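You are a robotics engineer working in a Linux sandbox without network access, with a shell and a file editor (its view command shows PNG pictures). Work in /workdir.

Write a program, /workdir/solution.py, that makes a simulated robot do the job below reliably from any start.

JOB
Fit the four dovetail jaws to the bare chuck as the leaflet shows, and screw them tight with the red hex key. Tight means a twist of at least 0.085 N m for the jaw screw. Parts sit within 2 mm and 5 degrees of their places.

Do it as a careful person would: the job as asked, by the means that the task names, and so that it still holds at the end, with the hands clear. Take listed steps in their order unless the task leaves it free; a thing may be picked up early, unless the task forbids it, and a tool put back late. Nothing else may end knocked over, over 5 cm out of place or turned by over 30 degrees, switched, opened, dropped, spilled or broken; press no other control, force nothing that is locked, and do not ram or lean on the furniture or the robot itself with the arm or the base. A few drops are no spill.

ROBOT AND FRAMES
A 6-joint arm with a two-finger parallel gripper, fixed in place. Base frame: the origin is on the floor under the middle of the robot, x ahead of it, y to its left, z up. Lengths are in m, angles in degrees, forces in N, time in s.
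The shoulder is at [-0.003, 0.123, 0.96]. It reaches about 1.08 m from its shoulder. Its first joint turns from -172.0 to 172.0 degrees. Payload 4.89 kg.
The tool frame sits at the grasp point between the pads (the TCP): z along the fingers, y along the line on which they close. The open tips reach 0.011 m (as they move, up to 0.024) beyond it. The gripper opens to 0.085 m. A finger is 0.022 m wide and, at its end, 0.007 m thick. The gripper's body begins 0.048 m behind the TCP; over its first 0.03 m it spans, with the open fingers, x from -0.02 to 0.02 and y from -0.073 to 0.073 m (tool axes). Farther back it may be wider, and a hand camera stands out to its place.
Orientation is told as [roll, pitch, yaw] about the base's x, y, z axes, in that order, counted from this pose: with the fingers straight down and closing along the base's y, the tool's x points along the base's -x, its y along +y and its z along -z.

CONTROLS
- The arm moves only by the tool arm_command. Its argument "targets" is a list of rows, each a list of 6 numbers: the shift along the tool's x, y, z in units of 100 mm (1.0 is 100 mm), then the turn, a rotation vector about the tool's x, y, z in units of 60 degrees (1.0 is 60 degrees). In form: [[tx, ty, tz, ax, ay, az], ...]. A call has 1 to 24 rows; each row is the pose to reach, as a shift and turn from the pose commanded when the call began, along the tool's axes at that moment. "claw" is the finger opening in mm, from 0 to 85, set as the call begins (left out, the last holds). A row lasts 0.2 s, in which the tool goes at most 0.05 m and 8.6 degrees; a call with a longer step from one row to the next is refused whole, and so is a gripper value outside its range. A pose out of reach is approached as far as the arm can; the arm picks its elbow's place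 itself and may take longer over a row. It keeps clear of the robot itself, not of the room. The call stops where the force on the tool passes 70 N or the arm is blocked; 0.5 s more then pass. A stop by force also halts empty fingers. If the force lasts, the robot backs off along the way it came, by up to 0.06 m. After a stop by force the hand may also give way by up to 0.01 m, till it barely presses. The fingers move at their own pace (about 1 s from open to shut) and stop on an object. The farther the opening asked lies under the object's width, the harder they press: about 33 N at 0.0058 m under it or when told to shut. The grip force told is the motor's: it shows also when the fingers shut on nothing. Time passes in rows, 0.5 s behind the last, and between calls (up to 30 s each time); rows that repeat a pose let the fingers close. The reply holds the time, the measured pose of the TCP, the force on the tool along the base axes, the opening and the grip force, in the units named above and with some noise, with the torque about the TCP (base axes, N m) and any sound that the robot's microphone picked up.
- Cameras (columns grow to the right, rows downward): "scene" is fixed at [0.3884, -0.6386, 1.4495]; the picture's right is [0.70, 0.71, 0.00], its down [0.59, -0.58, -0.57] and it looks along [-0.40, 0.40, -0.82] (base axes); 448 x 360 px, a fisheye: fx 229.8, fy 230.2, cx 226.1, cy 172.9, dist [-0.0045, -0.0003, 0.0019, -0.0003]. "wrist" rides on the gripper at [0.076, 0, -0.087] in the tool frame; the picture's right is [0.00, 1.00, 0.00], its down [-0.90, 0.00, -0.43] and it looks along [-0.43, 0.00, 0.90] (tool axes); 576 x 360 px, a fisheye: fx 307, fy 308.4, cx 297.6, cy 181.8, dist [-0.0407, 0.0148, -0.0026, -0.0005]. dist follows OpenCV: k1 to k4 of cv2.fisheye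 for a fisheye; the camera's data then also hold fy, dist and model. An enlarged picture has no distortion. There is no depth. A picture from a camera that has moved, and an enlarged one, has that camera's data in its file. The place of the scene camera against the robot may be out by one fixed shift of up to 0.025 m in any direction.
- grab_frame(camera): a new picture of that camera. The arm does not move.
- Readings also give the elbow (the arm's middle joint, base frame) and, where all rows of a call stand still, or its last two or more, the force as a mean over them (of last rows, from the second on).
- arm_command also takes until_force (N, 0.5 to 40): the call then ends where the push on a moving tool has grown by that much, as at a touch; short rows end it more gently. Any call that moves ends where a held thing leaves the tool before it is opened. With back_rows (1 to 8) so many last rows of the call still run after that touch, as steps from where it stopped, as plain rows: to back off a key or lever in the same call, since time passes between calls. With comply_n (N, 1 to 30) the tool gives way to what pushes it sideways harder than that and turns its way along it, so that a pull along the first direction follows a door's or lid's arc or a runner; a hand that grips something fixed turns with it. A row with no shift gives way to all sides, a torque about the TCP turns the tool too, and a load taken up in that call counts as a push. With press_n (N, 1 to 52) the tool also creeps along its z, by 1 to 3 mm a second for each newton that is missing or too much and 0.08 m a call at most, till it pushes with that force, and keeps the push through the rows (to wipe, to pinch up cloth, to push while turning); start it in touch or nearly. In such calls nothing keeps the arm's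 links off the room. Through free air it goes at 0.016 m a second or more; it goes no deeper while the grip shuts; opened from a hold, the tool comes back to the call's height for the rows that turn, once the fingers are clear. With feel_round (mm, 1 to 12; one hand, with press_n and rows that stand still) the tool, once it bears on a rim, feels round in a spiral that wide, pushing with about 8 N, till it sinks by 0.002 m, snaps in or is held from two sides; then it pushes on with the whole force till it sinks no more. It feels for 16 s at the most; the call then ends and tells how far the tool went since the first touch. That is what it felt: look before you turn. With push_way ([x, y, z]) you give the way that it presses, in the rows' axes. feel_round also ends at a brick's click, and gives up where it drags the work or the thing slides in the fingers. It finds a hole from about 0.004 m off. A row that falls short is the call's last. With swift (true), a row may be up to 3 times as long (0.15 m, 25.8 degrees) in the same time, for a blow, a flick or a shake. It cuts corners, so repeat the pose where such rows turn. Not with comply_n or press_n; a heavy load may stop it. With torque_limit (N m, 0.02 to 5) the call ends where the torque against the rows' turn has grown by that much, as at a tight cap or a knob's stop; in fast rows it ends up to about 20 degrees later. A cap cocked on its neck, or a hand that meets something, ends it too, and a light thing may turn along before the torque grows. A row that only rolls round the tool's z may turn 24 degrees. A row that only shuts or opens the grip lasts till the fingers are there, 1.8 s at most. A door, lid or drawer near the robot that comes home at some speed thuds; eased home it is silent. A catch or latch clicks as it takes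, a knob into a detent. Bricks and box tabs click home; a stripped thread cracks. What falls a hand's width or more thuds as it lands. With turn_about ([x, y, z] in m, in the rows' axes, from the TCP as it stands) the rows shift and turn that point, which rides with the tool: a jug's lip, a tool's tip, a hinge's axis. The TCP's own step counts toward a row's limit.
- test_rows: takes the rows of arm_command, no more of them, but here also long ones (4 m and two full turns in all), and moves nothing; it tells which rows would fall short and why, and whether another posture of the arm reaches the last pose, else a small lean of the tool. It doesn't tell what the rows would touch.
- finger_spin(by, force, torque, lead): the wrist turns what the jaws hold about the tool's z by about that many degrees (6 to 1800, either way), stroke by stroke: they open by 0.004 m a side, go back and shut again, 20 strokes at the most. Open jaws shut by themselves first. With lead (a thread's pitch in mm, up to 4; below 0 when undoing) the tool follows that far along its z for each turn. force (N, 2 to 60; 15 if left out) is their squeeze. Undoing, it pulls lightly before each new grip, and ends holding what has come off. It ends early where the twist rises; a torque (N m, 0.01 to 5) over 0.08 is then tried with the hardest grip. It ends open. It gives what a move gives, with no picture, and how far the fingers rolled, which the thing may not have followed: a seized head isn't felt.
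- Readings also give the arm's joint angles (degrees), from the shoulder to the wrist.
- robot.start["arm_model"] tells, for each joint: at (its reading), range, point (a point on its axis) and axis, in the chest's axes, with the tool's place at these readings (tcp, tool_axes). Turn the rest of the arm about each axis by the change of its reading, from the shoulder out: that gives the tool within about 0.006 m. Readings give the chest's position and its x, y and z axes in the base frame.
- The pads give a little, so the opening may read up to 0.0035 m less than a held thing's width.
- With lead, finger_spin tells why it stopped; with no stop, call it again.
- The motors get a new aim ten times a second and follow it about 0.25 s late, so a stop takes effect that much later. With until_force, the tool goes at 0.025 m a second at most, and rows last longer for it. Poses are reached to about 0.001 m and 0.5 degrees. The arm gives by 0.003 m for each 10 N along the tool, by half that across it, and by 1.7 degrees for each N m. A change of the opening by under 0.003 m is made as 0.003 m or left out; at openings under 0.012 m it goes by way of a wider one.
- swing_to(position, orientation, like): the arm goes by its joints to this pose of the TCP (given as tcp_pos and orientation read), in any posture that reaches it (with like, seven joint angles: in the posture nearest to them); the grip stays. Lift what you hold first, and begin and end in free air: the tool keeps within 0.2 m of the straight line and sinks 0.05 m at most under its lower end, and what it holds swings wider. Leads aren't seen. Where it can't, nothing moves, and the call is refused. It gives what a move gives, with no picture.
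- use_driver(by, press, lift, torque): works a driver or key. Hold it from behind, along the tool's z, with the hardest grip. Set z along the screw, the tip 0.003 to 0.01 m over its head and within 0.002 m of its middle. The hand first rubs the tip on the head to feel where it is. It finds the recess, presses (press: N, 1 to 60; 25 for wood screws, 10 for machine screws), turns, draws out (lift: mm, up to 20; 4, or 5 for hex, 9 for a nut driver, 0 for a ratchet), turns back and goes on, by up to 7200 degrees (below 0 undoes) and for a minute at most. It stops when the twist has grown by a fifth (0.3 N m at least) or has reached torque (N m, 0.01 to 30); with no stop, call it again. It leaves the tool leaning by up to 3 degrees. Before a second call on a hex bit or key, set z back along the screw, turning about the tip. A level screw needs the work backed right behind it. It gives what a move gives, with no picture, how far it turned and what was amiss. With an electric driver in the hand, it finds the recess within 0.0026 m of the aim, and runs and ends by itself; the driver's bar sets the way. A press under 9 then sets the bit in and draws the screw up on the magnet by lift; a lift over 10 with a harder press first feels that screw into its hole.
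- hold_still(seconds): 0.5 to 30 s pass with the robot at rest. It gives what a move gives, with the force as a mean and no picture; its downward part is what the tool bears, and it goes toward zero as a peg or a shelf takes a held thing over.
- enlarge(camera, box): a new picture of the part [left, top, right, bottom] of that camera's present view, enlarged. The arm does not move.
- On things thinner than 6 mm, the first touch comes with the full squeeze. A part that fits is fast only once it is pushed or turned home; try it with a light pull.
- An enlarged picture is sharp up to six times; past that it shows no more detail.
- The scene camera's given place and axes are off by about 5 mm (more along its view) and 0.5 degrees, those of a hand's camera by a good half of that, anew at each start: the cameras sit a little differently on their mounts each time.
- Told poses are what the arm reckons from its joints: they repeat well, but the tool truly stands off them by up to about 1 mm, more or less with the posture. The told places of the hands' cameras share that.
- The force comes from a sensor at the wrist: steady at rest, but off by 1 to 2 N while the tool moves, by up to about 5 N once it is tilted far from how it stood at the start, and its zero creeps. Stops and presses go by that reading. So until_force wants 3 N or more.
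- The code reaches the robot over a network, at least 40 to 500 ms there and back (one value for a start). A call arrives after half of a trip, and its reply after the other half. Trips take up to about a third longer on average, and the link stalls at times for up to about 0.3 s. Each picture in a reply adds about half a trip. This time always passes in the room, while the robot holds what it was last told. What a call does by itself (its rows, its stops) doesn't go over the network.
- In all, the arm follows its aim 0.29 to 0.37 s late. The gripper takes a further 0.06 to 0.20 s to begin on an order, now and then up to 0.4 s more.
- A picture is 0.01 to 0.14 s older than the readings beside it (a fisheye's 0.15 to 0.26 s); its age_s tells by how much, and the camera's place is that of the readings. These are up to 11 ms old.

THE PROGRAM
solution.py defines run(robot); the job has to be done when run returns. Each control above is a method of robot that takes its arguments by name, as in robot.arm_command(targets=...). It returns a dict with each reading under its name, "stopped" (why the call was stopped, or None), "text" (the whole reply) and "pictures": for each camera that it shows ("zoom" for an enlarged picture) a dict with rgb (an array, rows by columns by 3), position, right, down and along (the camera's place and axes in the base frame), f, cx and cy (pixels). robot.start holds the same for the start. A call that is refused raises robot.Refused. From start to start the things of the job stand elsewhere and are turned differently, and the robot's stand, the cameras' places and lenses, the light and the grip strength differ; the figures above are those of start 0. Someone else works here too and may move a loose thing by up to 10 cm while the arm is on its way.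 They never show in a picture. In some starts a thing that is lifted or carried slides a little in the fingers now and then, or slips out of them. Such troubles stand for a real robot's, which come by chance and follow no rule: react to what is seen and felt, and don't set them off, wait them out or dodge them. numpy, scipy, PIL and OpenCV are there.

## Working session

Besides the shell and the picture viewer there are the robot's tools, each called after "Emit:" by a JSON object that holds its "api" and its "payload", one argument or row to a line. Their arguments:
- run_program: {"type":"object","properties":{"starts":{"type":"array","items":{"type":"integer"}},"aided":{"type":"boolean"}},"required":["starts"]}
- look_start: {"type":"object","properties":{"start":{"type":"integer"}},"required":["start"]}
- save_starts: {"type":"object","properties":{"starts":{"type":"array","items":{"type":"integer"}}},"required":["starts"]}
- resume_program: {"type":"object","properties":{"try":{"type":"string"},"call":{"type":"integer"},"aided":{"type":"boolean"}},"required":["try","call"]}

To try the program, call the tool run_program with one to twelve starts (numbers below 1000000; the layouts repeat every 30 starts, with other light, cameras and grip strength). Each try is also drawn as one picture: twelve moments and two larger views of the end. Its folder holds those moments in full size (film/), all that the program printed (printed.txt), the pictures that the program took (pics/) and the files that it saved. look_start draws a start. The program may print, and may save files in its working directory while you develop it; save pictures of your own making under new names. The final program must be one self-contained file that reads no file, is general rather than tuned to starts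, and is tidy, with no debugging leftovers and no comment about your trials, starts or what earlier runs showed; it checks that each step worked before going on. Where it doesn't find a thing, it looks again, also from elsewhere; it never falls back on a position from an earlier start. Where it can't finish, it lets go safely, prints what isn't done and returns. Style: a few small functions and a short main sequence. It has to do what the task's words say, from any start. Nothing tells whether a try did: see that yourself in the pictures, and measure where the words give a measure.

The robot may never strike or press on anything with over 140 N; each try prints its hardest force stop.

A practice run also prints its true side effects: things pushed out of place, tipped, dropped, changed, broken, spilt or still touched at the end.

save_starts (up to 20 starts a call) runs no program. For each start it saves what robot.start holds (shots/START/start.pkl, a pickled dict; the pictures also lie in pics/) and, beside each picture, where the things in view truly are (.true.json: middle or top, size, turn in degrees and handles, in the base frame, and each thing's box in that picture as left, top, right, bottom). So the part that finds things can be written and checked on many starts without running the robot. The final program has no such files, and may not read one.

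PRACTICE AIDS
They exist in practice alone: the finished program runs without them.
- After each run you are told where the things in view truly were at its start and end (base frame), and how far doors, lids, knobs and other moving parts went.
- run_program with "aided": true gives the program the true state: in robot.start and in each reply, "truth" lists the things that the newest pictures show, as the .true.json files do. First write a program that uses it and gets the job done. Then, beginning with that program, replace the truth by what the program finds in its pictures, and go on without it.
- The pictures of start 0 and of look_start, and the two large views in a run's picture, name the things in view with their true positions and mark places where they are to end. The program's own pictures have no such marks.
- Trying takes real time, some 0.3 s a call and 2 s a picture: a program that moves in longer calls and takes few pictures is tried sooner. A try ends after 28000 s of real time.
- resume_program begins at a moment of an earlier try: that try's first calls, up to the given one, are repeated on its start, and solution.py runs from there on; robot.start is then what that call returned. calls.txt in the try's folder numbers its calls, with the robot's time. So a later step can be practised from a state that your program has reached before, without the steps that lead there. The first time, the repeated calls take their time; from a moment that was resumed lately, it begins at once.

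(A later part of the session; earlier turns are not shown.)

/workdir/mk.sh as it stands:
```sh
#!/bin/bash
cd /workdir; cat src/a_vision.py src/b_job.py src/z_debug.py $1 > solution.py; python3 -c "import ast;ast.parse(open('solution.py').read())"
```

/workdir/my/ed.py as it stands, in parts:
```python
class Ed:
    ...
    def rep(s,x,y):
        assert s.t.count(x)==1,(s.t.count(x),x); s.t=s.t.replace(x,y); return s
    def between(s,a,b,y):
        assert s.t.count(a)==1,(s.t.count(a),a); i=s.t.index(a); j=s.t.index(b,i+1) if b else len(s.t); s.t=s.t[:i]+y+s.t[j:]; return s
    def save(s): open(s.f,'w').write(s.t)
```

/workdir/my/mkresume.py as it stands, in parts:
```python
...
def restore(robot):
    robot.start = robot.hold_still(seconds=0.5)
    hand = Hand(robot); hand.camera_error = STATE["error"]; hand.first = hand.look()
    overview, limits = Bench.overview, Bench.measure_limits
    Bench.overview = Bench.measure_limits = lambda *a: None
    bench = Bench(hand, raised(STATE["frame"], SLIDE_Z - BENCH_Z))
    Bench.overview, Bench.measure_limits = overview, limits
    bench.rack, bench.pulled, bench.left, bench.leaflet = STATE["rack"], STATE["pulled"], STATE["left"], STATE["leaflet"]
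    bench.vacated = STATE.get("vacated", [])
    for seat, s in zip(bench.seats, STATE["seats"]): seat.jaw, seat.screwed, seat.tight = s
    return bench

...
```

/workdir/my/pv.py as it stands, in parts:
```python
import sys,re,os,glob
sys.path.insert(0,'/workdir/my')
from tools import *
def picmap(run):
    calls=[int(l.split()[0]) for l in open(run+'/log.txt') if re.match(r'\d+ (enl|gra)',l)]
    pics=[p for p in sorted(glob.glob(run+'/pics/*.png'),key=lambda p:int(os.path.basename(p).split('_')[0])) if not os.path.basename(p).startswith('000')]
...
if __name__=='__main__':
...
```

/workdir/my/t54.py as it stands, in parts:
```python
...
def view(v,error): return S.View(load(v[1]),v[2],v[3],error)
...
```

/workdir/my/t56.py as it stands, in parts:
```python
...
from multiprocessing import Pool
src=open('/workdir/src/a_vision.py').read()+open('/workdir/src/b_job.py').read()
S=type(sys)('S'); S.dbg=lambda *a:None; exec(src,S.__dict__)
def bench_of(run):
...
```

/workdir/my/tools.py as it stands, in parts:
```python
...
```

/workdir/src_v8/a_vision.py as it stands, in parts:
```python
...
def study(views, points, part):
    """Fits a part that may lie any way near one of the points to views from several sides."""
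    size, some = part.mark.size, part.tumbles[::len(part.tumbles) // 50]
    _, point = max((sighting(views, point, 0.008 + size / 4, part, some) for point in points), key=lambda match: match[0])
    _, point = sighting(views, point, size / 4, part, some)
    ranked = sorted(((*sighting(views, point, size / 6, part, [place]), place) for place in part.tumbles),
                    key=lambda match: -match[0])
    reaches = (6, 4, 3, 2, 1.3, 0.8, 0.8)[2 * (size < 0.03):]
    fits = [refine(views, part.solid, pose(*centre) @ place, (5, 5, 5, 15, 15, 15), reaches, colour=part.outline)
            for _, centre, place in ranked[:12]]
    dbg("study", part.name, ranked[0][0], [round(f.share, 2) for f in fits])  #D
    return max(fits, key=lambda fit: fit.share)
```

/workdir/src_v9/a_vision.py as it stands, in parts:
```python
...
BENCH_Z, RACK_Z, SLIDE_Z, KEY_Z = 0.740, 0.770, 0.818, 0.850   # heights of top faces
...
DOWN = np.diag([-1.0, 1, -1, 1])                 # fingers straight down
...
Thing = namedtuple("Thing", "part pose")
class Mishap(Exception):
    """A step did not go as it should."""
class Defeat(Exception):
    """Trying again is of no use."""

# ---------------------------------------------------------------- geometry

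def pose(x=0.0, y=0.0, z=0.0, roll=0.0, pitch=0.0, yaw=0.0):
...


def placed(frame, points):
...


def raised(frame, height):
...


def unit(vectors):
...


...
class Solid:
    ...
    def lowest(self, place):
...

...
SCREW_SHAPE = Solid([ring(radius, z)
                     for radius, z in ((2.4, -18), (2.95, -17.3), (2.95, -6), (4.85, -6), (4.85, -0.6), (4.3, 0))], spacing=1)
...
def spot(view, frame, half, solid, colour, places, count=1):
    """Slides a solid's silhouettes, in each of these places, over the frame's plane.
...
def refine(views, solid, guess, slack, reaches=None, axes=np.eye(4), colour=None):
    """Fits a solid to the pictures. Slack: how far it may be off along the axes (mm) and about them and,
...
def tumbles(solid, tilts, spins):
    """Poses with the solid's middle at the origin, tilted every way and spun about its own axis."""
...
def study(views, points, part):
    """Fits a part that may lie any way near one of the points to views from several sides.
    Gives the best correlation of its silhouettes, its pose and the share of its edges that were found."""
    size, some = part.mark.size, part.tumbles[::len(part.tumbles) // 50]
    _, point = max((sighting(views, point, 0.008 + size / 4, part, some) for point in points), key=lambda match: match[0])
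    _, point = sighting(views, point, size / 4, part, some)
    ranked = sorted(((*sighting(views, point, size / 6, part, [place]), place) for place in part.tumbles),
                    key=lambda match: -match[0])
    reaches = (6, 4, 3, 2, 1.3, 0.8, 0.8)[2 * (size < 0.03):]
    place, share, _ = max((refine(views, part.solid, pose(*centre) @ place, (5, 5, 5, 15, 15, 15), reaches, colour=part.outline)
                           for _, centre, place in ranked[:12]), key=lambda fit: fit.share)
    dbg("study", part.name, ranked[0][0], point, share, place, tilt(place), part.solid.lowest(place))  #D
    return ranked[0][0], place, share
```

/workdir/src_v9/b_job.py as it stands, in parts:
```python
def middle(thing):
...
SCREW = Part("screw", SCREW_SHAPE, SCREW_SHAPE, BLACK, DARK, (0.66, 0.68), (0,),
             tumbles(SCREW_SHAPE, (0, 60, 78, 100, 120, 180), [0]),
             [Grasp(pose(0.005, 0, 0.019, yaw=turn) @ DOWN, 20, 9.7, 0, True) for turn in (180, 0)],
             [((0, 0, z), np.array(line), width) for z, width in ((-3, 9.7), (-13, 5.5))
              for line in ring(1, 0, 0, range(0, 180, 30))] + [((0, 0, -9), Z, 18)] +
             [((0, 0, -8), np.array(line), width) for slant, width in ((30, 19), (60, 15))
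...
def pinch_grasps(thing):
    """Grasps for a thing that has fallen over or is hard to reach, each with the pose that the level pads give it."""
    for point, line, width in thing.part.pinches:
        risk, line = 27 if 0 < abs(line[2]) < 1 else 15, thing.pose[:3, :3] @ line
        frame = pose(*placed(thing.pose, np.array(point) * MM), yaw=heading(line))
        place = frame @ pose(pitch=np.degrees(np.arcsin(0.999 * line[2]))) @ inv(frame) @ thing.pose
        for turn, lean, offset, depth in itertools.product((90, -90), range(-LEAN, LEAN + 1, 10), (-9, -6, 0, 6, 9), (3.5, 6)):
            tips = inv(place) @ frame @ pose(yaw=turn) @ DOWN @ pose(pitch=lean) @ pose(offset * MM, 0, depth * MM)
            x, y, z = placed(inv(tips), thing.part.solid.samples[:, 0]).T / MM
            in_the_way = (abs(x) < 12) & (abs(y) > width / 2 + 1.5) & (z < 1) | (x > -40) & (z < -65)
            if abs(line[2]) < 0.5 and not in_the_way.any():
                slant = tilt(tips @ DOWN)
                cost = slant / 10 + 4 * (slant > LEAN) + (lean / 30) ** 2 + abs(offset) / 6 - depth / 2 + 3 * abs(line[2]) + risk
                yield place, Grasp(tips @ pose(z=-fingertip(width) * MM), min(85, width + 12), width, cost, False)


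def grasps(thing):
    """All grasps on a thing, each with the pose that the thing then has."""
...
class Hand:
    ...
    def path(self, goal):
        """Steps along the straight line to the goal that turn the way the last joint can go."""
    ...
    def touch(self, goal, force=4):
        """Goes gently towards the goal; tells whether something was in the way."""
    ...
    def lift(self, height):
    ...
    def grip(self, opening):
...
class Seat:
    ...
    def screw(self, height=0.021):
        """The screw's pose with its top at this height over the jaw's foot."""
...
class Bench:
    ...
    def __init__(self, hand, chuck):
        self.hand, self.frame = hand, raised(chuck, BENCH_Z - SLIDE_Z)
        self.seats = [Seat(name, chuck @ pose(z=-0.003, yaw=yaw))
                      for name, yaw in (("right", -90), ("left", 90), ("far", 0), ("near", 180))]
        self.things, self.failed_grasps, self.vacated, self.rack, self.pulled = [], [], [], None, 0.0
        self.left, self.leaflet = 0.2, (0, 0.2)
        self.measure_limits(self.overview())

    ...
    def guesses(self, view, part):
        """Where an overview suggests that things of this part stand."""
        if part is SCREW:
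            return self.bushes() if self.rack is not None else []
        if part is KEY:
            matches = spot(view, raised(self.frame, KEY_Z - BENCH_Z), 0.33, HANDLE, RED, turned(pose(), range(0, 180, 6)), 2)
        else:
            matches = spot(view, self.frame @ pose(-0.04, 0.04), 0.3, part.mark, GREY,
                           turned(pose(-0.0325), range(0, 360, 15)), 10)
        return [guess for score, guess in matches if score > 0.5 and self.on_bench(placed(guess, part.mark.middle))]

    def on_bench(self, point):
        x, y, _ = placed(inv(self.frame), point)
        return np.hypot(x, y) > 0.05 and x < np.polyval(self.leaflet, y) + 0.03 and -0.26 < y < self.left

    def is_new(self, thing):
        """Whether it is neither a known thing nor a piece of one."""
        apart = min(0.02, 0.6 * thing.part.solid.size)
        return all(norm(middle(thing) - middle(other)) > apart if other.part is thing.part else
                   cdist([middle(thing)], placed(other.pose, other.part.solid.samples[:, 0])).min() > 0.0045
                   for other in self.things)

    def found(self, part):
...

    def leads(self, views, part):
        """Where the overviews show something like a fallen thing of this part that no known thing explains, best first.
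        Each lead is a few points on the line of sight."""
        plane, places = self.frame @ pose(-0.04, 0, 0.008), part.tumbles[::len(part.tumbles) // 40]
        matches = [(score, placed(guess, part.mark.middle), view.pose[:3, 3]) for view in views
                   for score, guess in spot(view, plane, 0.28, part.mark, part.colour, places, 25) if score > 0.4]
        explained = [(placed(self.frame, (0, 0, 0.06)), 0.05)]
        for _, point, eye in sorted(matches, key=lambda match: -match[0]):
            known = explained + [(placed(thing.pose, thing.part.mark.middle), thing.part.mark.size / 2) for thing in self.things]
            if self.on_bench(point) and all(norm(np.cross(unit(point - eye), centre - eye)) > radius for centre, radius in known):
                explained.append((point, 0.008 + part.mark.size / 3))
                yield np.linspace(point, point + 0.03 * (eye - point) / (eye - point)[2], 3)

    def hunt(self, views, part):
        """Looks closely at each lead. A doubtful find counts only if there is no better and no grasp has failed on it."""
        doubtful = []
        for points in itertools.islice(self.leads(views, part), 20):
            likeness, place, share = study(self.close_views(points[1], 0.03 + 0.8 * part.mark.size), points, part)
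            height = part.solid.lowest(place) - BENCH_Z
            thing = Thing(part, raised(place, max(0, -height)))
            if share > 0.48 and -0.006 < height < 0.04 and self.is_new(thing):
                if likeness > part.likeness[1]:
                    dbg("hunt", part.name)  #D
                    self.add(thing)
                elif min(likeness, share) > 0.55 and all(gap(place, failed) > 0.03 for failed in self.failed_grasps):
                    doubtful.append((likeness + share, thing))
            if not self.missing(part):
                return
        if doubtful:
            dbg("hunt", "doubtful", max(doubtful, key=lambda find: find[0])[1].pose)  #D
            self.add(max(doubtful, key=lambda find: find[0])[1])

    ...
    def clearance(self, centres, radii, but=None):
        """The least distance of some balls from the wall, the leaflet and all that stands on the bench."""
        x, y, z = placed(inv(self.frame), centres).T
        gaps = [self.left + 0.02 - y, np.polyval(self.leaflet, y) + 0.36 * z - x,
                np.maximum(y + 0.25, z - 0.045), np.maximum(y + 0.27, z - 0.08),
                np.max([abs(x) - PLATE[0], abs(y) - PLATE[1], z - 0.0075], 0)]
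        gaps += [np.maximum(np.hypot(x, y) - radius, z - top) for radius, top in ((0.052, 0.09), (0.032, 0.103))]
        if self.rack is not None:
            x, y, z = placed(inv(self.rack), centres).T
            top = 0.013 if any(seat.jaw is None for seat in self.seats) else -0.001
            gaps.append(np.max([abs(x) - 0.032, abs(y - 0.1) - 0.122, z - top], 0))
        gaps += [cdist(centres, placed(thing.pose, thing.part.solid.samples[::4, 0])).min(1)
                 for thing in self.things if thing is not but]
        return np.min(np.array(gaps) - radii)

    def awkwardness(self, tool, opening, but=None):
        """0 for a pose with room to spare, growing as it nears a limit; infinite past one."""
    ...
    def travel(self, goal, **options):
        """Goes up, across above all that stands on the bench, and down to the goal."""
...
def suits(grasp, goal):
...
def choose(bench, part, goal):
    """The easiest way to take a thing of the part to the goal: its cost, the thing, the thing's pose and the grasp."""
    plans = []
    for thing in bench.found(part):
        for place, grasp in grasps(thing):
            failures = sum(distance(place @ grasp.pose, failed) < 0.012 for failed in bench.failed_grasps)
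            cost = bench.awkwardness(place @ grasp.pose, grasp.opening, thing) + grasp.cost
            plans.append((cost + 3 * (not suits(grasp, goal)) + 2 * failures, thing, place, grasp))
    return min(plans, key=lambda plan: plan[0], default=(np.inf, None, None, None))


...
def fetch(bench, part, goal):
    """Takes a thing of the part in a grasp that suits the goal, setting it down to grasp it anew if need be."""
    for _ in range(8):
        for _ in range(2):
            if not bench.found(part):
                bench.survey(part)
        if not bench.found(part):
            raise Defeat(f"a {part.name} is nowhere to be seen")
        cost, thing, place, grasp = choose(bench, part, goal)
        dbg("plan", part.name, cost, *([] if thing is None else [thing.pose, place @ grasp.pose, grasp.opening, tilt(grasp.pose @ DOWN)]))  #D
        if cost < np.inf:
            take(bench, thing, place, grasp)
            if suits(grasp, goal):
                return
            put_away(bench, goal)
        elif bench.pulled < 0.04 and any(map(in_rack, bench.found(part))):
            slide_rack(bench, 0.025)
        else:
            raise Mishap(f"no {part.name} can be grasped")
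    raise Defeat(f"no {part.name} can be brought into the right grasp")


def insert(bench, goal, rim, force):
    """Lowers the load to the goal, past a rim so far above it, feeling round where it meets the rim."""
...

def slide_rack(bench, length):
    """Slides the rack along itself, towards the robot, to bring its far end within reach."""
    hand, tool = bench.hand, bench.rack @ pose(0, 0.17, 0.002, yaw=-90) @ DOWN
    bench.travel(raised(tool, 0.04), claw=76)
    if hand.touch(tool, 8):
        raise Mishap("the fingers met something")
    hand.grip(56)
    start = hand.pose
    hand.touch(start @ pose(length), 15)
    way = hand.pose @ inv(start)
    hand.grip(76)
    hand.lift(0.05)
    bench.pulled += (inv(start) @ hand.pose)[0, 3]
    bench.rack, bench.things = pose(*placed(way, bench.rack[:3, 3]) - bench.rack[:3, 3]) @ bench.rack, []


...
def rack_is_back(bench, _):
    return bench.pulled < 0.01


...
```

```bash
cd /workdir; python3 - <<'E'
import sys; sys.path.insert(0,'my')
from ed import Ed
v=Ed('a_vision.py')
v.rep('''    place, share, _ = max((refine(views, part.solid, pose(*centre) @ place, (5, 5, 5, 15, 15, 15), reaches, colour=part.outline)
                           for _, centre, place in ranked[:12]), key=lambda fit: fit.share)
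''','''    fits = [refine(views, part.solid, pose(*centre) @ place, (5, 5, 5, 15, 15, 15), reaches, colour=part.outline)
            for _, centre, place in ranked[:12]]
    place, share, _ = max(fits, key=lambda fit: (part.solid.lowest(fit.pose) > BENCH_Z - 0.005, fit.share))
''')
v.save()
e=Ed('b_job.py')
e.rep("self.rack, self.pulled = [], [], [], None, 0.0","self.rack, self.pulled = [], [], [], None, np.zeros(3)")
e.rep('''        x, y, _ = placed(inv(self.frame), point)
        return np.hypot(x, y) > 0.05 and x <''','''        x, y, _ = placed(inv(self.frame), point)
        return x <''')
e.rep('''        return [guess for score, guess in matches if score > 0.5 and self.on_bench(placed(guess, part.mark.middle))]
''','''        return [guess for score, guess in matches if score > 0.5 and self.on_bench(placed(guess, part.mark.middle))
                and norm(placed(inv(self.frame) @ guess, part.mark.middle)[:2]) > 0.05]
''')
e.rep('''    def is_new(self, thing):
        """Whether it is neither a known thing nor a piece of one."""
''','''    def known(self):
        """The loose things that have been found, and the screws that are set."""
        return self.things + [Thing(SCREW, seat.screw()) for seat in self.seats if seat.screwed]

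    def is_new(self, thing):
        """Whether it is neither a known thing nor a piece of one."""
''')
e.rep('''> 0.0045
                   for other in self.things)''','''> 0.0045
                   for other in self.known())''')
e.between('    def leads(','    def hunt(','''    def leads(self, views, part, plane, half, blind):
        """Where the overviews show, on a plane, something like a fallen thing of this part that no known thing explains,
        best first. Blind is a ball to leave out. Each lead is a few points on the line of sight."""
        places = part.tumbles[::len(part.tumbles) // 40]
        matches = [(score, placed(guess, part.mark.middle), view.pose[:3, 3]) for view in views
                   for score, guess in spot(view, plane, half, part.mark, part.colour, places, 25) if score > 0.4]
        explained = [blind]
        for _, point, eye in sorted(matches, key=lambda match: -match[0]):
            balls = explained + [(placed(thing.pose, thing.part.mark.middle), thing.part.mark.size / 2) for thing in self.known()]
            if self.on_bench(point) and all(norm(np.cross(unit(point - eye), centre - eye)) > radius for centre, radius in balls):
                explained.append((point, 0.008 + part.mark.size / 3))
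                yield np.linspace(point, point + 0.03 * (eye - point) / (eye - point)[2], 3)

''')
e.rep('''        doubtful = []
        for points in itertools.islice(self.leads(views, part), 20):
''','''        low = self.leads(views, part, self.frame @ pose(-0.04, 0, 0.008), 0.28, (placed(self.frame, (0, 0, 0.06)), 0.05))
        high = self.leads(views, part, self.frame @ pose(z=0.091), 0.048, (placed(self.frame, (0, 0, 0.09)), 0.025))
        doubtful, highest = [], 0.092 if part is SCREW else 0.04
        for points in itertools.chain(*(itertools.islice(leads, count)
                                        for leads, count in ((low, 3), (high, 4 * (part is SCREW)), (low, 17)))):
''')
e.rep("-0.006 < height < 0.04 and","-0.005 < height < highest and")
e.rep("((0.052, 0.09), (0.032, 0.103))]","((0.052, 0.0865), (0.031, 0.103))]")
e.rep('''                 for thing in self.things if thing is not but]''','''                 for thing in self.known() if thing is not but]''')
e.rep('''            plans.append((cost + 3 * (not suits(grasp, goal)) + 2 * failures, thing, place, grasp))''',
'''            on_chuck = place[2, 3] > SLIDE_Z
            plans.append((cost + 3 * (not suits(grasp, goal)) + 2 * failures - 60 * on_chuck, thing, place, grasp))''')
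e.rep('''        if not bench.found(part):
            raise Defeat(f"a {part.name} is nowhere to be seen")
        cost,''','''        cost,''')
e.between("        elif bench.pulled < 0.04","    raise Defeat(f\"no {part.name} can be brought",'''        else:
            make_room(bench, part)
''')
e.between("def slide_rack(","# ------",'''def slide_rack(bench, way):
    """Slides the rack by its near end."""
    hand, tool = bench.hand, bench.rack @ pose(0, 0.17, 0.002, yaw=-90) @ DOWN
    bench.travel(raised(tool, 0.04), claw=76)
    if hand.touch(tool, 8):
        raise Mishap("the fingers met something")
    hand.grip(56)
    start = hand.pose
    hand.touch(pose(*way) @ start, 15)
    way = (hand.pose - start)[:3, 3] * (1, 1, 0)
    bench.pulled, bench.rack, bench.things = bench.pulled + way, pose(*way) @ bench.rack, []
    hand.grip(76)
    hand.lift(0.05)


def make_room(bench, part):
    """Slides the rack towards the robot if a thing in it is out of reach, or away from the chuck to free a fallen screw."""
    if bench.rack is not None and norm(bench.pulled) < 0.035:
        if any(map(in_rack, bench.found(part))):
            return slide_rack(bench, 0.025 * bench.rack[:3, 1])
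        room = 0.195 + placed(inv(bench.frame) @ bench.rack, [(0, -0.022, 0), (0, 0.222, 0)])[:, 1].min()
        if part is SCREW and room > 0.015:
            return slide_rack(bench, -min(room, 0.04) * bench.frame[:3, 1])
    if bench.found(part):
        raise Mishap(f"no {part.name} can be grasped")
    raise Defeat(f"a {part.name} is nowhere to be seen")


''')
e.rep("return bench.pulled < 0.01","return norm(bench.pulled) < 0.01")
e.save()
E
sed -i 's/STATE\["rack"\], STATE\["pulled"\], STATE/STATE["rack"], STATE["pulled"] * np.ones(3), STATE/' my/mkresume.py
grep -n "hand.move\|def is_new" -A0 src/b_job.py | head -3; sed -n '/def is_new/,/def found/p' src/b_job.py; cat my/drop.py | head -30; grep -E "STATE|DROP" runs/038_start{83,86,91,93,94}/log.txt | grep -v fit_jaw | cut -c6-100
```

```text
250:            hand.move(pose(*place, 1.32, 0, pitch, yaw) @ DOWN @ pose(z=0.12), claw=85)
--
266:        hand.move(chuck @ pose(x, y, z, yaw=yaw) @ DOWN)
    def is_new(self, thing):
        """Whether it is neither a known thing nor a piece of one."""
        apart = min(0.02, 0.6 * thing.part.solid.size)
        return all(norm(middle(thing) - middle(other)) > apart if other.part is thing.part else
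                   cdist([middle(thing)], placed(other.pose, other.part.solid.samples[:, 0])).min() > 0.0045
                   for other in self.known())

    def found(self, part):


# ---- practice drop test: lets go of a carried thing somewhere on its way
_DROP = dict(left=None)
_send = Hand.send


def _dropping_send(self, steps, **options):
    if self.load and _DROP["left"] is not None:
        length = norm(steps[-1][:3, 3])
        if length > _DROP["left"] or "until_force" in options:
            k = 0 if "until_force" in options else sum(norm(s[:3, 3]) < _DROP["left"] for s in steps)
            if k: _send(self, steps[:k])
            rest = [inv(steps[k - 1]) @ s for s in steps[k:k + 3]] if k else [np.eye(4)] if "until_force" in options else steps[:3]
            thing, self.load, _DROP["left"] = Thing(self.load.part, self.pose @ self.load.pose), None, None
            _send(self, rest, claw=min(85, self.grasp.opening + 15))
            dbg("DROP", thing.part.name, thing.pose)
            raise Mishap("the thing slipped out of the fingers")
        _DROP["left"] -= length
    return _send(self, steps, **options)


Hand.send = _dropping_send
038_start83/log.txt:## 170 t302 STATE set_screwright
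038_start83/log.txt:## 195 t338 DROP screw <710.0 -33.8 885.8 0.3 -0.1 -33.6>
038_start83/log.txt:## 487 t980 STATE set_screwleft
038_start83/log.txt:## 505 t1012 DROP screw <685.4 -35.2 885.3 0.2 0.0 29.0>
038_start83/log.txt:## 700 t1590 STATE set_screwfar
038_start83/log.txt:## 717 t1617 DROP screw <657.6 -12.9 885.5 -0.2 -0.5 3.5>
038_start86/log.txt:## 156 t252 STATE set_screwright
038_start86/log.txt:## 181 t287 DROP screw <684.1 59.7 885.0 0.0 -0.1 -73.8>
038_start91/log.txt:## 178 t280 STATE set_screwright
038_start91/log.txt:## 205 t314 DROP screw <679.7 36.2 868.2 0.1 0.3 -89.5>
038_start91/log.txt:## 210 t322 STATE set_screwleft
038_start91/log.txt:## 235 t355 DROP screw <689.1 19.7 884.7 -0.2 -0.1 44.3>
038_start91/log.txt:## 428 t867 STATE set_screwfar
038_start91/log.txt:## 445 t889 DROP screw <697.0 46.9 884.0 -0.4 -0.1 1.0>
038_start91/log.txt:## 721 t1558 STATE set_screwnear
038_start93/log.txt:## 182 t271 STATE set_screwright
038_start93/log.txt:## 212 t307 DROP screw <888.7 -35.3 886.7 0.2 -0.2 2.5>
038_start93/log.txt:## 275 t429 STATE set_screwleft
038_start93/log.txt:## 293 t457 DROP screw <862.9 21.9 886.0 0.0 -0.3 46.7>
038_start93/log.txt:## 456 t743 STATE set_screwfar
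038_start93/log.txt:## 473 t765 DROP screw <869.2 74.2 869.0 -0.3 -0.2 0.5>
038_start93/log.txt:## 477 t768 STATE set_screwnear
038_start93/log.txt:## 504 t799 DROP screw <791.5 73.8 868.9 0.3 0.1 -179.6>
038_start94/log.txt:## 158 t259 STATE set_screwright
038_start94/log.txt:## 189 t298 DROP screw <780.5 35.7 868.3 0.4 -0.0 -90.1>
038_start94/log.txt:## 194 t306 STATE set_screwleft
038_start94/log.txt:## 224 t345 DROP screw <721.0 -1.4 886.5 0.3 0.0 38.3>
038_start94/log.txt:## 330 t514 STATE set_screwfar
038_start94/log.txt:## 344 t536 DROP screw <760.8 25.7 884.9 -0.1 -0.1 3.2>
038_start94/log.txt:## 414 t647 STATE set_screwnear
```

```bash
cd /workdir; python3 my/mkresume.py 038_start83 717 "step(bench, bench.seats[2], screw_is_set, set_screw) and step(bench, bench.seats[3], screw_is_set, set_screw);;step(bench, None, rack_is_back, slide_rack_back)"; ./mk.sh my/resume.py
```

```text
(no output)
```

Emit:
{"api": "resume_program", "payload": {
  "try": "038_start83",
  "call": 717,
  "aided": true
}}

```text
start 83: the program ran to its end; ended at 5470 s after 1301 calls; force stops 0; side effects: none; picture: runs/039_start83/film.png
truly, at the start (base frame, m): dovetail jaw middle [0.547, 0.037, 0.753], turned 9.0 degrees; dovetail jaw middle [0.578, 0.216, 0.753], turned -153.0 degrees; dovetail jaw middle [0.703, 0.298, 0.753], turned -121.0 degrees; dovetail jaw middle [0.841, 0.184, 0.753], turned 69.0 degrees; jaw screw middle [0.596, -0.101, 0.774], turned -173.0 degrees; miniature volcano bowl middle [0.52, -0.2, 0.751], turned -70.0 degrees; cherry egg cup middle [0.605, -0.2, 0.76], turned -90.0 degrees; purpleheart ring box middle [0.52, -0.285, 0.76], turned -90.0 degrees; walnut napkin ring middle [0.605, -0.285, 0.756], turned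 -90.0 degrees; screw rack middle [0.688, -0.09, 0.758], turned -83.0 degrees; red hex key middle [0.787, -0.079, 0.797], turned -83.0 degrees; address label middle [0.75, -0.25, 0.815], turned -90.0 degrees; label feeder middle [0.776, -0.25, 0.777], turned -90.0 degrees; postal carton left bottom flap middle [0.545, -0.42, 0.748], turned to 0.0 degrees (shut 90.0, open 0.0); postal carton left wall middle [0.63, -0.42, 0.748], turned to 2.0 degrees (shut 90.0, open 0.0)
truly, at the end (base frame, m): dovetail jaw middle [0.713, 0.075, 0.829], turned 1.0 degrees; dovetail jaw middle [0.68, 0.042, 0.829], turned -91.0 degrees; dovetail jaw middle [0.647, 0.075, 0.829], turned -180.0 degrees; dovetail jaw middle [0.68, 0.108, 0.829], turned 90.0 degrees; jaw screw middle [0.681, 0.025, 0.829], turned 61.0 degrees; jaw screw middle [0.68, 0.114, 0.827], turned -59.0 degrees; jaw screw middle [0.719, 0.075, 0.827], turned 31.0 degrees; jaw screw middle [0.68, 0.036, 0.827], turned 67.0 degrees; red hex key middle [0.787, -0.078, 0.797], turned -83.0 degrees; screw rack middle [0.687, -0.089, 0.758], turned -83.0 degrees; chuck jaws leaflet middle [1.022, 0.087, 0.873], turned -90.0 degrees
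truly, parts that move: postal carton left bottom flap turns from 90 (shut) to 0 (open) degrees: 0 at the start, 0 to 0 on the way, 0 at the end; postal carton left wall turns from 90 (shut) to 0 (open) degrees: 2 at the start, 2 to 2 on the way, 2 at the end; postal carton left top flap turns from 90 (shut) to 0 (open) degrees: 0 at the start, 0 to 0 on the way, 0 at the end; postal carton front bottom flap turns from 90 (shut) to 0 (open) degrees: 0 at the start, 0 to 0 on the way, 0 at the end; postal carton front top flap turns from 90 (shut) to 0 (open) degrees: 0 at the start, 0 to 0 on the way, 0 at the end
Trying again: the fingers did not close on the screw.
Trying again: the fingers did not close on the screw.
e, thing.part.mark.middle), 0.012 + 0.55 * thing.part.mark.size)
           ~~~~~~~~~^^^^^^^^^^^^^^^^^^^^^^^^^^^^^^^^^^^^^^^^^^^^^^^^^^^^^^^^^^^^^^^^^^^^^^^^^^^^^^^^^
  File "solution.py", line 548, in look
    return View(self.robot.enlarge(camera="wrist", box=box)["pictures"]["zoom"], self.pose, self.width, self.camera_error)
                ~~~~~~~~~~~~~~~~~~^^^^^^^^^^^^^^^^^^^^^^^^^
  File "solution.py", line 1234, in call
    if _T[1] > _CAP[0]: raise RuntimeError("development call cap")
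                        ^^^^^^^^^^^^^^^^^^^^^^^^^^^^^^^^^^^^^^^^^^
RuntimeError: development call cap
```

```bash
cd /workdir; grep '^##' runs/039_start83/log.txt | grep -v "read " | awk '!/study/ || $6>0.6' | cut -c1-190 | head -60
```

```text
## 5 t1620 inspect far 0.784 <-0.0 -0.3 0.0 0.0 0.0 0.6> 0.217
## 48 t1689 study screw 0.731 (0.700 -0.009 0.749) 0.646 <699.1 -8.6 740.6 179.8 -0.6 177.2> 179.332 0.741
## 48 t1689 hunt screw
## 68 t1760 study screw 0.717 (0.685 0.037 0.832) 0.537 <677.2 37.3 839.0 20.1 57.4 -154.7> 59.606 0.828
## 87 t1823 study screw 0.614 (0.684 0.111 0.841) 0.678 <680.1 114.2 829.2 177.0 0.1 -178.1> 176.974 0.829
## 162 t2086 study screw 0.744 (0.699 -0.009 0.749) 0.671 <698.9 -8.4 740.7 179.3 -1.2 -178.6> 178.598 0.741
## 202 t2218 hunt doubtful <680.1 114.2 829.2 177.0 0.1 -178.1>
## 202 t2218 plan screw -18.344 <680.1 114.2 829.2 177.0 0.1 -178.1> <680.3 105.3 860.9 -180.0 -50.0 91.9> 17.500 133.024
## 211 t2250 MISHAP the fingers did not close on the screw
## 216 t2258 inspect far 0.798 <0.1 -0.1 0.0 0.0 0.0 0.6> 0.250
## 259 t2326 study screw 0.734 (0.700 -0.008 0.748) 0.706 <697.7 -9.6 748.9 11.2 48.2 -121.2> 49.140 0.735
## 259 t2326 hunt screw
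## 277 t2394 study screw 0.646 (0.687 0.040 0.845) 0.458 <692.2 42.0 844.2 17.1 57.7 47.3> 59.275 0.833
## 284 t2419 study screw 0.622 (0.653 0.047 0.825) 0.410 <646.0 38.7 824.3 -174.4 82.2 56.0> 97.733 0.820
## 296 t2459 study screw 0.664 (0.686 0.038 0.837) 0.583 <677.6 34.9 832.6 -173.8 61.7 35.7> 118.158 0.829
## 350 t2638 study screw 0.746 (0.700 -0.008 0.747) 0.688 <698.9 -8.2 740.2 179.6 -1.3 -178.8> 178.688 0.740
## 410 t2836 hunt doubtful <677.6 34.9 832.6 -173.8 61.7 35.7>
## 410 t2836 plan screw -19.351 <677.6 34.9 832.6 -173.8 61.7 35.7> <688.9 30.8 855.1 180.0 0.0 118.7> 30 90.031
## 419 t2867 MISHAP the fingers did not close on the screw
## 422 t2870 inspect far 0.766 <0.4 -0.3 0.0 0.0 0.0 0.5> 0.250
## 465 t2938 study screw 0.736 (0.699 -0.009 0.747) 0.646 <699.0 -8.5 740.2 180.0 -0.6 178.8> 179.391 0.740
## 465 t2938 hunt screw
## 498 t3052 study screw 0.637 (0.654 0.100 0.829) 0.448 <645.8 107.0 826.3 3.4 89.3 144.0> 89.284 0.821
## 620 t3463 plan screw 40.307 <699.0 -8.5 740.2 180.0 -0.6 178.8> <698.9 -18.9 771.2 180.0 -30.0 88.8> 17.500 150.020
## 632 t3493 measure screw (0.750 0.750) <-0.7 0.0 -0.5 0.0 0.9 -0.0>
## 632 t3493 homes () 150.919
## 632 t3493 park screw 5.916 <475.6 -12.8 744.6 -100.9 -0.0 150.0> 150.919
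## 685 t3582 study screw 0.886 (0.483 0.000 0.742) 0.757 <478.1 -7.3 745.8 36.8 74.7 -81.4> 77.821 0.739
## 685 t3582 hunt screw
## 705 t3656 study screw 0.619 (0.652 0.047 0.825) 0.394 <646.0 39.1 823.6 168.0 80.0 38.4> 99.765 0.819
## 842 t4133 plan screw 22.712 <478.1 -7.3 746.5 36.8 74.7 -81.4> <475.7 -12.0 764.5 180.0 -50.0 62.8> 21.700 27.664
## 854 t4163 measure screw (0.670 0.670) <0.2 -0.2 0.3 -0.1 -1.6 -0.0>
## 854 t4163 homes (4.780 4.786 4.792 4.792) 26.073
## 860 t4174 measure screw (0.710 0.710) <-0.3 -0.2 2.1 -0.1 -2.1 -0.0>
## 867 t4185 touch screw (1.776 0.641 4.737)
## 868 t4191 felt (-0.465 0.719 -3.630)
## 938 t4360 study screw 0.612 (0.652 0.047 0.827) 0.445 <645.7 39.0 824.2 -178.0 83.0 51.5> 96.975 0.819
## 1066 t4784 plan screw 1.859 <641.6 -94.3 783.0 0.0 0.0 -173.6> <646.6 -93.7 802.0 -180.0 0.0 -173.6> 20 0.000
## 1078 t4812 measure screw (0.920 0.920) <0.0 -0.2 0.0 -0.3 -0.2 -0.1>
## 1081 t4816 measure screw (0.940 0.940) <0.2 -0.3 -0.1 -0.3 -0.3 -0.1>
## 1088 t4827 touch screw (-0.322 0.188 0.991)
## 1089 t4829 felt (-0.222 0.189 0.991)
## 1093 t4834 inspect far 0.752 <0.2 -0.3 0.0 0.0 0.0 0.5> 0.633
## 1093 t4834 STEP OK set_screw None
## 1095 t4836 inspect near 0.910 <0.4 0.3 0.0 0.0 0.0 0.3> 0.177
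## 1166 t5001 study screw 0.620 (0.652 0.047 0.825) 0.380 <645.9 39.0 823.4 174.3 80.5 44.9> 99.483 0.819
## 1249 t5290 study screw 0.601 (0.540 -0.185 0.759) 0.379 <545.1 -193.5 749.8 -153.7 81.5 153.3> 97.649 0.745
## 1301 t5468 Traceback (most recent call last):
```

```bash
cd /workdir; python3 - <<'E'
import sys; sys.path.insert(0,'my')
from pv import *
m=picmap('runs/039_start83'); print([k for k in m if k<100])
E
python3 my/pv.py 4 320 039_start83:62-68,20,83-87,700-705; grep '^##' runs/039_start83/log.txt | grep study | head -8 | cut -c1-150
```

```text
[2, 3, 5, 8, 9, 10, 11, 12, 13, 14, 16, 17, 18, 19, 20, 21, 23, 24, 25, 26, 27, 28, 30, 31, 32, 33, 34, 35, 37, 38, 39, 40, 41, 42, 44, 46, 48, 50, 53, 55, 58, 60, 62, 64, 66, 68, 70, 72, 74, 77, 79, 81, 83, 85, 87, 90, 92, 94, 96, 98]
## 48 t1689 study screw 0.731 (0.700 -0.009 0.749) 0.646 <699.1 -8.6 740.6 179.8 -0.6 177.2> 179.332 0.741
## 55 t1711 study screw 0.462 (0.646 -0.092 0.776) 0.656 <647.3 -90.8 765.3 -173.0 25.8 -119.3> 153.374 0.763
## 62 t1733 study screw 0.455 (0.691 -0.087 0.776) 0.669 <694.3 -86.1 766.6 -168.3 27.5 -127.3> 150.248 0.764
## 68 t1760 study screw 0.717 (0.685 0.037 0.832) 0.537 <677.2 37.3 839.0 20.1 57.4 -154.7> 59.606 0.828
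## 74 t1778 study screw 0.478 (0.651 0.049 0.830) 0.360 <646.7 42.6 832.8 3.6 66.2 -134.0> 66.261 0.823
## 81 t1804 study screw 0.575 (0.652 0.101 0.837) 0.374 <659.0 93.1 838.2 -15.5 68.2 -59.6> 69.040 0.829
## 87 t1823 study screw 0.614 (0.684 0.111 0.841) 0.678 <680.1 114.2 829.2 177.0 0.1 -178.1> 176.974 0.829
## 94 t1846 study screw 0.444 (0.736 -0.082 0.779) 0.693 <739.6 -79.1 767.6 -174.5 34.6 -130.8> 145.054 0.765
```

View /workdir/my/v.png

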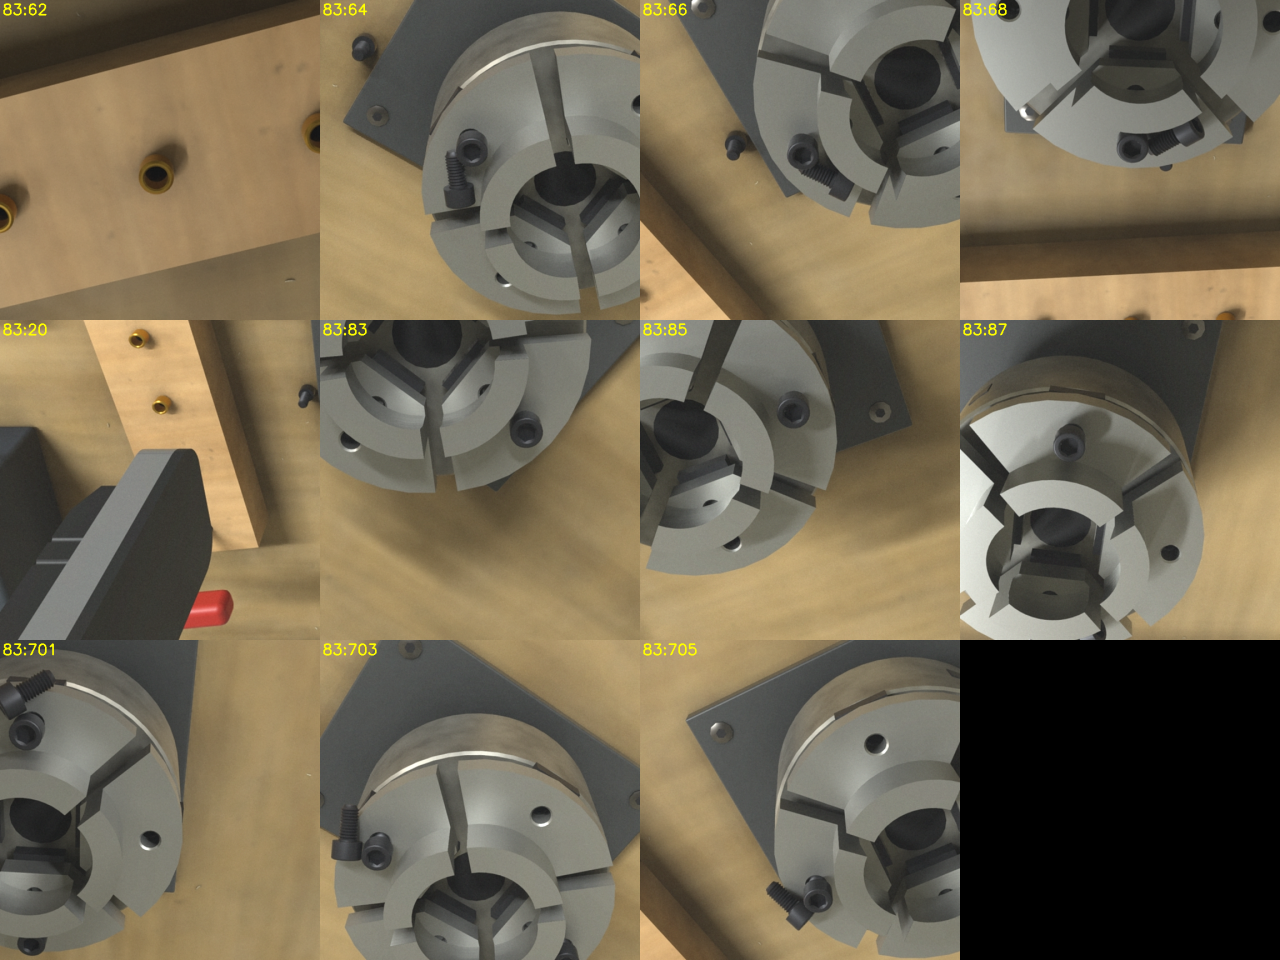

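```bash
cd /workdir; python3 - <<'E'
import sys; sys.path.insert(0,'my')
from ed import Ed
e=Ed('b_job.py')
e.rep("return all(norm(middle(thing) - middle(other)) > apart if","return all(norm((middle(thing) - middle(other))[:2]) > apart if")
e.save()
E
python3 my/mkresume.py 038_start86 181 "_CAP[0]=420;;step(bench, bench.seats[0], screw_is_set, set_screw);;step(bench, None, rack_is_back, slide_rack_back)"; ./mk.sh my/resume.py
```

```text
(no output)
```

Emit:
{"api": "resume_program", "payload": {
  "try": "038_start86",
  "call": 181,
  "aided": true
}}

```text
start 86: the program ran to its end; ended at 509 s after 105 calls; force stops 0; side effects: none; picture: runs/040_start86/film.png
truly, at the start (base frame, m): dovetail jaw middle [0.487, 0.053, 0.753], turned 118.0 degrees; dovetail jaw middle [0.533, 0.154, 0.753], turned 122.0 degrees; dovetail jaw middle [0.632, 0.254, 0.753], turned -51.0 degrees; dovetail jaw middle [0.762, 0.271, 0.753], turned 117.0 degrees
truly, at the end (base frame, m): dovetail jaw middle [0.647, 0.125, 0.829], turned 179.0 degrees; dovetail jaw middle [0.713, 0.125, 0.829], turned 0.0 degrees; dovetail jaw middle [0.68, 0.092, 0.829], turned -90.0 degrees; dovetail jaw middle [0.68, 0.157, 0.829], turned 90.0 degrees; jaw screw middle [0.567, -0.028, 0.774], turned 169.0 degrees; jaw screw middle [0.612, -0.037, 0.774], turned 169.0 degrees; jaw screw middle [0.658, -0.046, 0.774], turned -163.0 degrees; jaw screw middle [0.679, 0.085, 0.827], turned 67.0 degrees; red hex key middle [0.756, -0.064, 0.797], turned -101.0 degrees; screw rack middle [0.658, -0.045, 0.758], turned -101.0 degrees; cherry egg cup middle [0.605, -0.15, 0.76], turned -90.0 degrees; address label middle [0.75, -0.2, 0.815], turned -90.0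 degrees; chuck jaws leaflet middle [0.984, 0.132, 0.873], turned -97.0 degrees; miniature volcano bowl middle [0.52, -0.15, 0.751], turned -70.0 degrees; label feeder middle [0.776, -0.2, 0.777], turned -90.0 degrees; walnut napkin ring middle [0.605, -0.235, 0.756], turned -90.0 degrees
truly, parts that move: postal carton left bottom flap turns from 90 (shut) to 0 (open) degrees: 0 at the start, 0 to 0 on the way, 0 at the end; postal carton left wall turns from 90 (shut) to 0 (open) degrees: 2 at the start, 2 to 2 on the way, 2 at the end; postal carton left top flap turns from 90 (shut) to 0 (open) degrees: 0 at the start, 0 to 0 on the way, 0 at the end
Trying again: the screw did not go in.
```

```bash
cd /workdir; grep '^##' $(ls -d runs/*_start86 | tail -1)/log.txt | grep -v "read " | awk '!/study/ || $6>0.6' | cut -c1-190 | head -40
```

```text
## 6 t295 inspect right 0.910 <0.6 -0.8 0.0 0.0 0.0 0.8> 0.323
## 56 t420 study screw 0.778 (0.675 0.087 0.828) 0.820 <666.6 86.0 832.2 -7.4 72.7 175.1> 72.832 0.824
## 56 t420 hunt screw
## 56 t420 plan screw 1.783 <657.0 -44.3 783.0 0.0 0.0 168.7> <661.9 -45.3 802.0 180.0 0.0 168.7> 20 0.000
## 68 t447 measure screw (0.820 0.820) <0.1 0.3 0.5 0.2 -0.3 -0.1>
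## 71 t452 measure screw (0.840 0.840) <0.3 0.2 1.0 0.2 -0.4 -0.1>
## 78 t461 touch screw (0.135 0.110 12.001)
## 79 t472 felt (2.608 -10.550 7.495)
## 79 t472 stuck (2.608 -10.550 7.495)
## 81 t474 measure screw (0.840 0.840) <0.4 0.3 1.0 0.2 -0.7 -0.1>
## 83 t477 stuck (0.209 -1.305 18.799)
## 85 t479 measure screw (0.660 0.660) <0.8 0.3 1.9 0.1 -0.9 -0.1>
## 87 t482 stuck (-0.672 -0.708 18.977)
## 88 t484 MISHAP the screw did not go in
## 89 t484 homes (0.019 0.129 0.167 0.278) 0.892
## 92 t488 measure screw (0.700 0.700) <0.8 0.4 1.7 0.2 -0.8 -0.1>
## 99 t498 touch screw (1.020 0.352 -4.371)
## 100 t500 felt (1.033 0.293 -5.270)
## 105 t509 inspect right 0.857 <0.1 -0.6 0.0 0.0 0.0 -0.0> 0.452
## 105 t509 STEP OK set_screw None
## 105 t509 STEP OK slide_rack_back None
```

```bash
cd /workdir; cat > my/t58.py <<'E'
import sys; sys.path.insert(0,'/workdir/my')
import t56
from t56 import *
src2=src.replace("(3.5, 6))","(2.5, 3.5, 6))"); S2=type(sys)('S2'); S2.dbg=lambda *a:None; exec(src2,S2.__dict__)
def best(M,b,place):
    t=M.Thing(M.SCREW,place); r=[(b.awkwardness(pl@g.pose,g.opening,t)+g.cost,g.width) for pl,g in M.grasps(t)]
    return min(r)
b=bench_of('runs/038_start86'); rng=np.random.default_rng(0)
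print(best(S,b,S.pose(0.6666,0.086,0.8322,-7.4,72.7,175.1)),best(S2,b,S.pose(0.6666,0.086,0.8322,-7.4,72.7,175.1)))
for i in range(12):
    a=rng.uniform(0,360); r=rng.uniform(0.037,0.044); d=rng.normal(90,30)+180*rng.integers(2)
    p=b.frame@S.pose(yaw=a)@S.pose(r,0,0.09,yaw=d)@S.pose(pitch=78)@S.pose(z=0.009)
    p=S.raised(p,0.8265-S.SCREW_SHAPE.lowest(p))
    print(round(a),round(r*1000),round(d),best(S,b,p),best(S2,b,p))
E
python3 my/t58.py; grep -E "^(10[0-9]) enl" runs/040_start86/log.txt | grep -o "screw \[0.679[^;]*"
```

```text
(np.float64(inf), 5.5) (np.float64(38.19237022329328), 18)
229 39 109 (np.float64(37.18884670029144), 18) (np.float64(36.498731363042744), 18)
293 43 129 (np.float64(36.40493183219252), 5.5) (np.float64(31.05331631659655), 5.5)
263 41 52 (np.float64(35.991004006589755), 9.7) (np.float64(35.97481086541842), 9.7)
1 43 263 (np.float64(35.46251960679484), 18) (np.float64(34.77240426954613), 18)
263 38 74 (np.float64(37.18374369425876), 18) (np.float64(36.493628357010046), 18)
108 40 266 (np.float64(36.629259461813), 18) (np.float64(36.02033105134559), 18)
45 42 101 (np.float64(36.62220226218956), 18) (np.float64(35.93208692494085), 18)
138 44 242 (np.float64(36.68656261038434), 18) (np.float64(30.920251321914503), 5.5)
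247 42 240 (np.float64(37.08385574926551), 18) (np.float64(36.60570240108569), 18)
49 42 96 (np.float64(35.622224869287464), 18) (np.float64(35.622224869287464), 18)
112 40 86 (np.float64(36.123755489999816), 18) (np.float64(36.00767516889074), 18)
129 41 315 (np.float64(34.12712269422591), 9.7) (np.float64(34.12712269422591), 9.7)
screw [0.679, 0.085, 0.827] y67.0 t17 z[0.816, 0.838]
```

```bash
cd /workdir; sed -i 's/(-9, -6, 0, 6, 9), (3.5, 6))/(-9, -6, 0, 6, 9), (2.5, 4, 6))/' src/b_job.py; grep -c "2.5, 4, 6" src/b_job.py; python3 my/mkresume.py 035_start88 188 "_CAP[0]=160;;inspect(bench, bench.seats[0]);;bench.seats[0].screwed = True;;step(bench, bench.seats[0], screw_is_tight, turn_screw)"; ./mk.sh my/resume.py
```

```text
1
```

Emit:
{"api": "resume_program", "payload": {
  "try": "035_start88",
  "call": 188,
  "aided": true
}}

```text
start 88: the program ran to its end; ended at 511 s after 69 calls; force stops 0; side effects: cj key is still touched; picture: runs/041_start88/film.png
truly, at the start (base frame, m): dovetail jaw middle [0.624, 0.35, 0.753], turned 147.0 degrees; dovetail jaw middle [0.567, 0.178, 0.753], turned -81.0 degrees; dovetail jaw middle [0.858, 0.344, 0.753], turned 121.0 degrees; dovetail jaw middle [0.847, 0.265, 0.753], turned 100.0 degrees; jaw screw middle [0.596, 0.046, 0.774], turned -179.0 degrees; purpleheart ring box middle [0.57, -0.185, 0.76], turned -90.0 degrees; walnut napkin ring middle [0.655, -0.185, 0.756], turned -90.0 degrees; miniature volcano bowl middle [0.57, -0.1, 0.751], turned -70.0 degrees; cherry egg cup middle [0.655, -0.1, 0.76], turned -90.0 degrees; postal carton left bottom flap middle [0.595, -0.32, 0.748], turned to 0.0 degrees (shut 90.0, open 0.0); address label middle [0.8, -0.15,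 0.815], turned -90.0 degrees; postal carton front bottom flap middle [0.591, -0.35, 0.742], turned to 0.0 degrees (shut 90.0, open 0.0); postal carton left wall middle [0.68, -0.32, 0.748], turned to 2.0 degrees (shut 90.0, open 0.0); label feeder middle [0.826, -0.15, 0.777], turned -90.0 degrees; postal carton left top flap middle [0.765, -0.32, 0.748], turned to 0.0 degrees (shut 90.0, open 0.0); red hex key middle [0.788, 0.051, 0.797], turned -89.0 degrees
truly, at the end (base frame, m): dovetail jaw middle [0.697, 0.175, 0.829], turned -179.0 degrees; dovetail jaw middle [0.73, 0.142, 0.829], turned -89.0 degrees; dovetail jaw middle [0.763, 0.175, 0.829], turned -1.0 degrees; dovetail jaw middle [0.73, 0.207, 0.829], turned 90.0 degrees; jaw screw middle [0.596, 0.046, 0.774], turned -179.0 degrees; jaw screw middle [0.642, 0.048, 0.774], turned -179.0 degrees; jaw screw middle [0.73, 0.136, 0.823], turned 50.0 degrees; jaw screw middle [0.734, 0.05, 0.774], turned -179.0 degrees; red hex key middle [0.731, 0.137, 0.921], turned 0.0 degrees; screw rack middle [0.688, 0.049, 0.758], turned -89.0 degrees; cherry egg cup middle [0.655, -0.1, 0.76], turned -90.0 degrees; address label middle [0.8, -0.15, 0.815], turned -90.0 degrees; chuck jaws leaflet middle [1.057, 0.199, 0.873], turned -96.0 degrees; label feeder middle [0.826, -0.15, 0.777], turned -90.0 degrees; miniature volcano bowl middle [0.57, -0.1, 0.751], turned -70.0 degrees; walnut napkin ring middle [0.655, -0.185, 0.756], turned -90.0 degrees
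truly, parts that move: postal carton left bottom flap turns from 90 (shut) to 0 (open) degrees: 0 at the start, 0 to 0 on the way, 0 at the end; postal carton front bottom flap turns from 90 (shut) to 0 (open) degrees: 0 at the start, 0 to 0 on the way, 0 at the end; postal carton left wall turns from 90 (shut) to 0 (open) degrees: 2 at the start, 2 to 2 on the way, 2 at the end; postal carton left top flap turns from 90 (shut) to 0 (open) degrees: 0 at the start, 0 to 0 on the way, 0 at the end
```

```bash
cd /workdir; R=$(ls -d runs/*_start88 | tail -1); grep -E '^##|use' $R/log.txt | grep -v "read " | cut -c1-400 | head -40; grep -o "screw \[0.7[23][0-9], 0.1[34][^;]*" $R/log.txt | uniq -c
```

```text
## 7 t267 inspect right 0.848 <-0.2 -0.4 0.0 0.0 0.0 0.4> 0.322
## 11 t272 plan key -59.726 <787.2 51.2 850.0 0.0 0.0 91.3> <787.2 51.2 838.0 180.0 0.0 91.3> 30 0.000
## 24 t292 measure key (0.750 0.770) <1.6 -0.4 -0.2 -0.4 -1.3 0.3>
## 27 t297 measure key (0.910 0.910) <1.6 -0.1 0.4 -0.5 -1.3 0.3>
## 27 t297 tip (-0.510 0.719 94.372)
## 32 t303 head (0.833 0.129 1.129)
34 use {'by': 2000, 'press': 10, 'lift': 5, 'torque': 0.15} t366.5 p[0.7251, 0.1354, 0.9346] o[-0.3, 1.0, -126.2] F[0.0, -0.9, -0.6] T[0.12, 0.01, 0.0] w0.0157 g27.6 j6 125.9 !! turned: 678.0
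## 38 t373 measure key (0.890 0.890) <1.6 -0.1 -0.1 0.0 -0.9 0.3>
## 38 t373 tip (0.137 -0.182 93.927)
## 43 t379 head (0.363 0.239 -1.826)
45 use {'by': 2000, 'press': 10, 'lift': 5, 'torque': 0.15} t438.8 p[0.7281, 0.1358, 0.9317] o[0.4, 0.4, -131.9] F[0.3, -0.5, -1.2] T[0.07, 0.04, 0.01] w0.0157 g27.2 j6 132.0 !! turned: 776.0
## 49 t445 measure key (0.870 0.880) <1.5 -0.1 -0.2 -0.2 -0.9 0.3>
## 49 t445 tip (0.070 0.199 93.799)
## 52 t449 head (0.313 0.271 -4.399)
54 use {'by': 2000, 'press': 10, 'lift': 5, 'torque': 0.15} t485.7 p[0.7293, 0.1351, 0.9217] o[0.7, 0.3, -119.3] F[0.4, -0.7, 0.2] T[0.1, 0.06, 0.02] w0.0157 g27.9 j6 119.5 !! turned: 34.0 | stopped: the twist has grown
## 57 t491 down <0.2 -0.1 -1.7 0.0 0.0 -0.0>
## 59 t492 measure key (0.880 0.890) <1.5 -0.1 -0.7 0.1 -0.6 0.3>
## 59 t492 tip (0.580 -0.248 93.312)
## 64 t498 head (0.099 0.213 -7.515)
66 use {'by': 2000, 'press': 10, 'lift': 5, 'torque': 0.15} t508.6 p[0.7303, 0.1357, 0.9216] o[-0.1, -0.3, -10.6] F[1.0, -0.4, 0.5] T[0.03, 0.1, 0.04] w0.0157 g28.2 j6 10.8 !! turned: 3.0 | stopped: the twist has grown
## 69 t511 down <0.1 0.0 0.4 0.0 0.0 -0.0>
## 69 t511 STEP OK turn_screw None
      9 screw [0.731, 0.137, 0.827] y99.0 t18 z[0.816, 0.838]
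```

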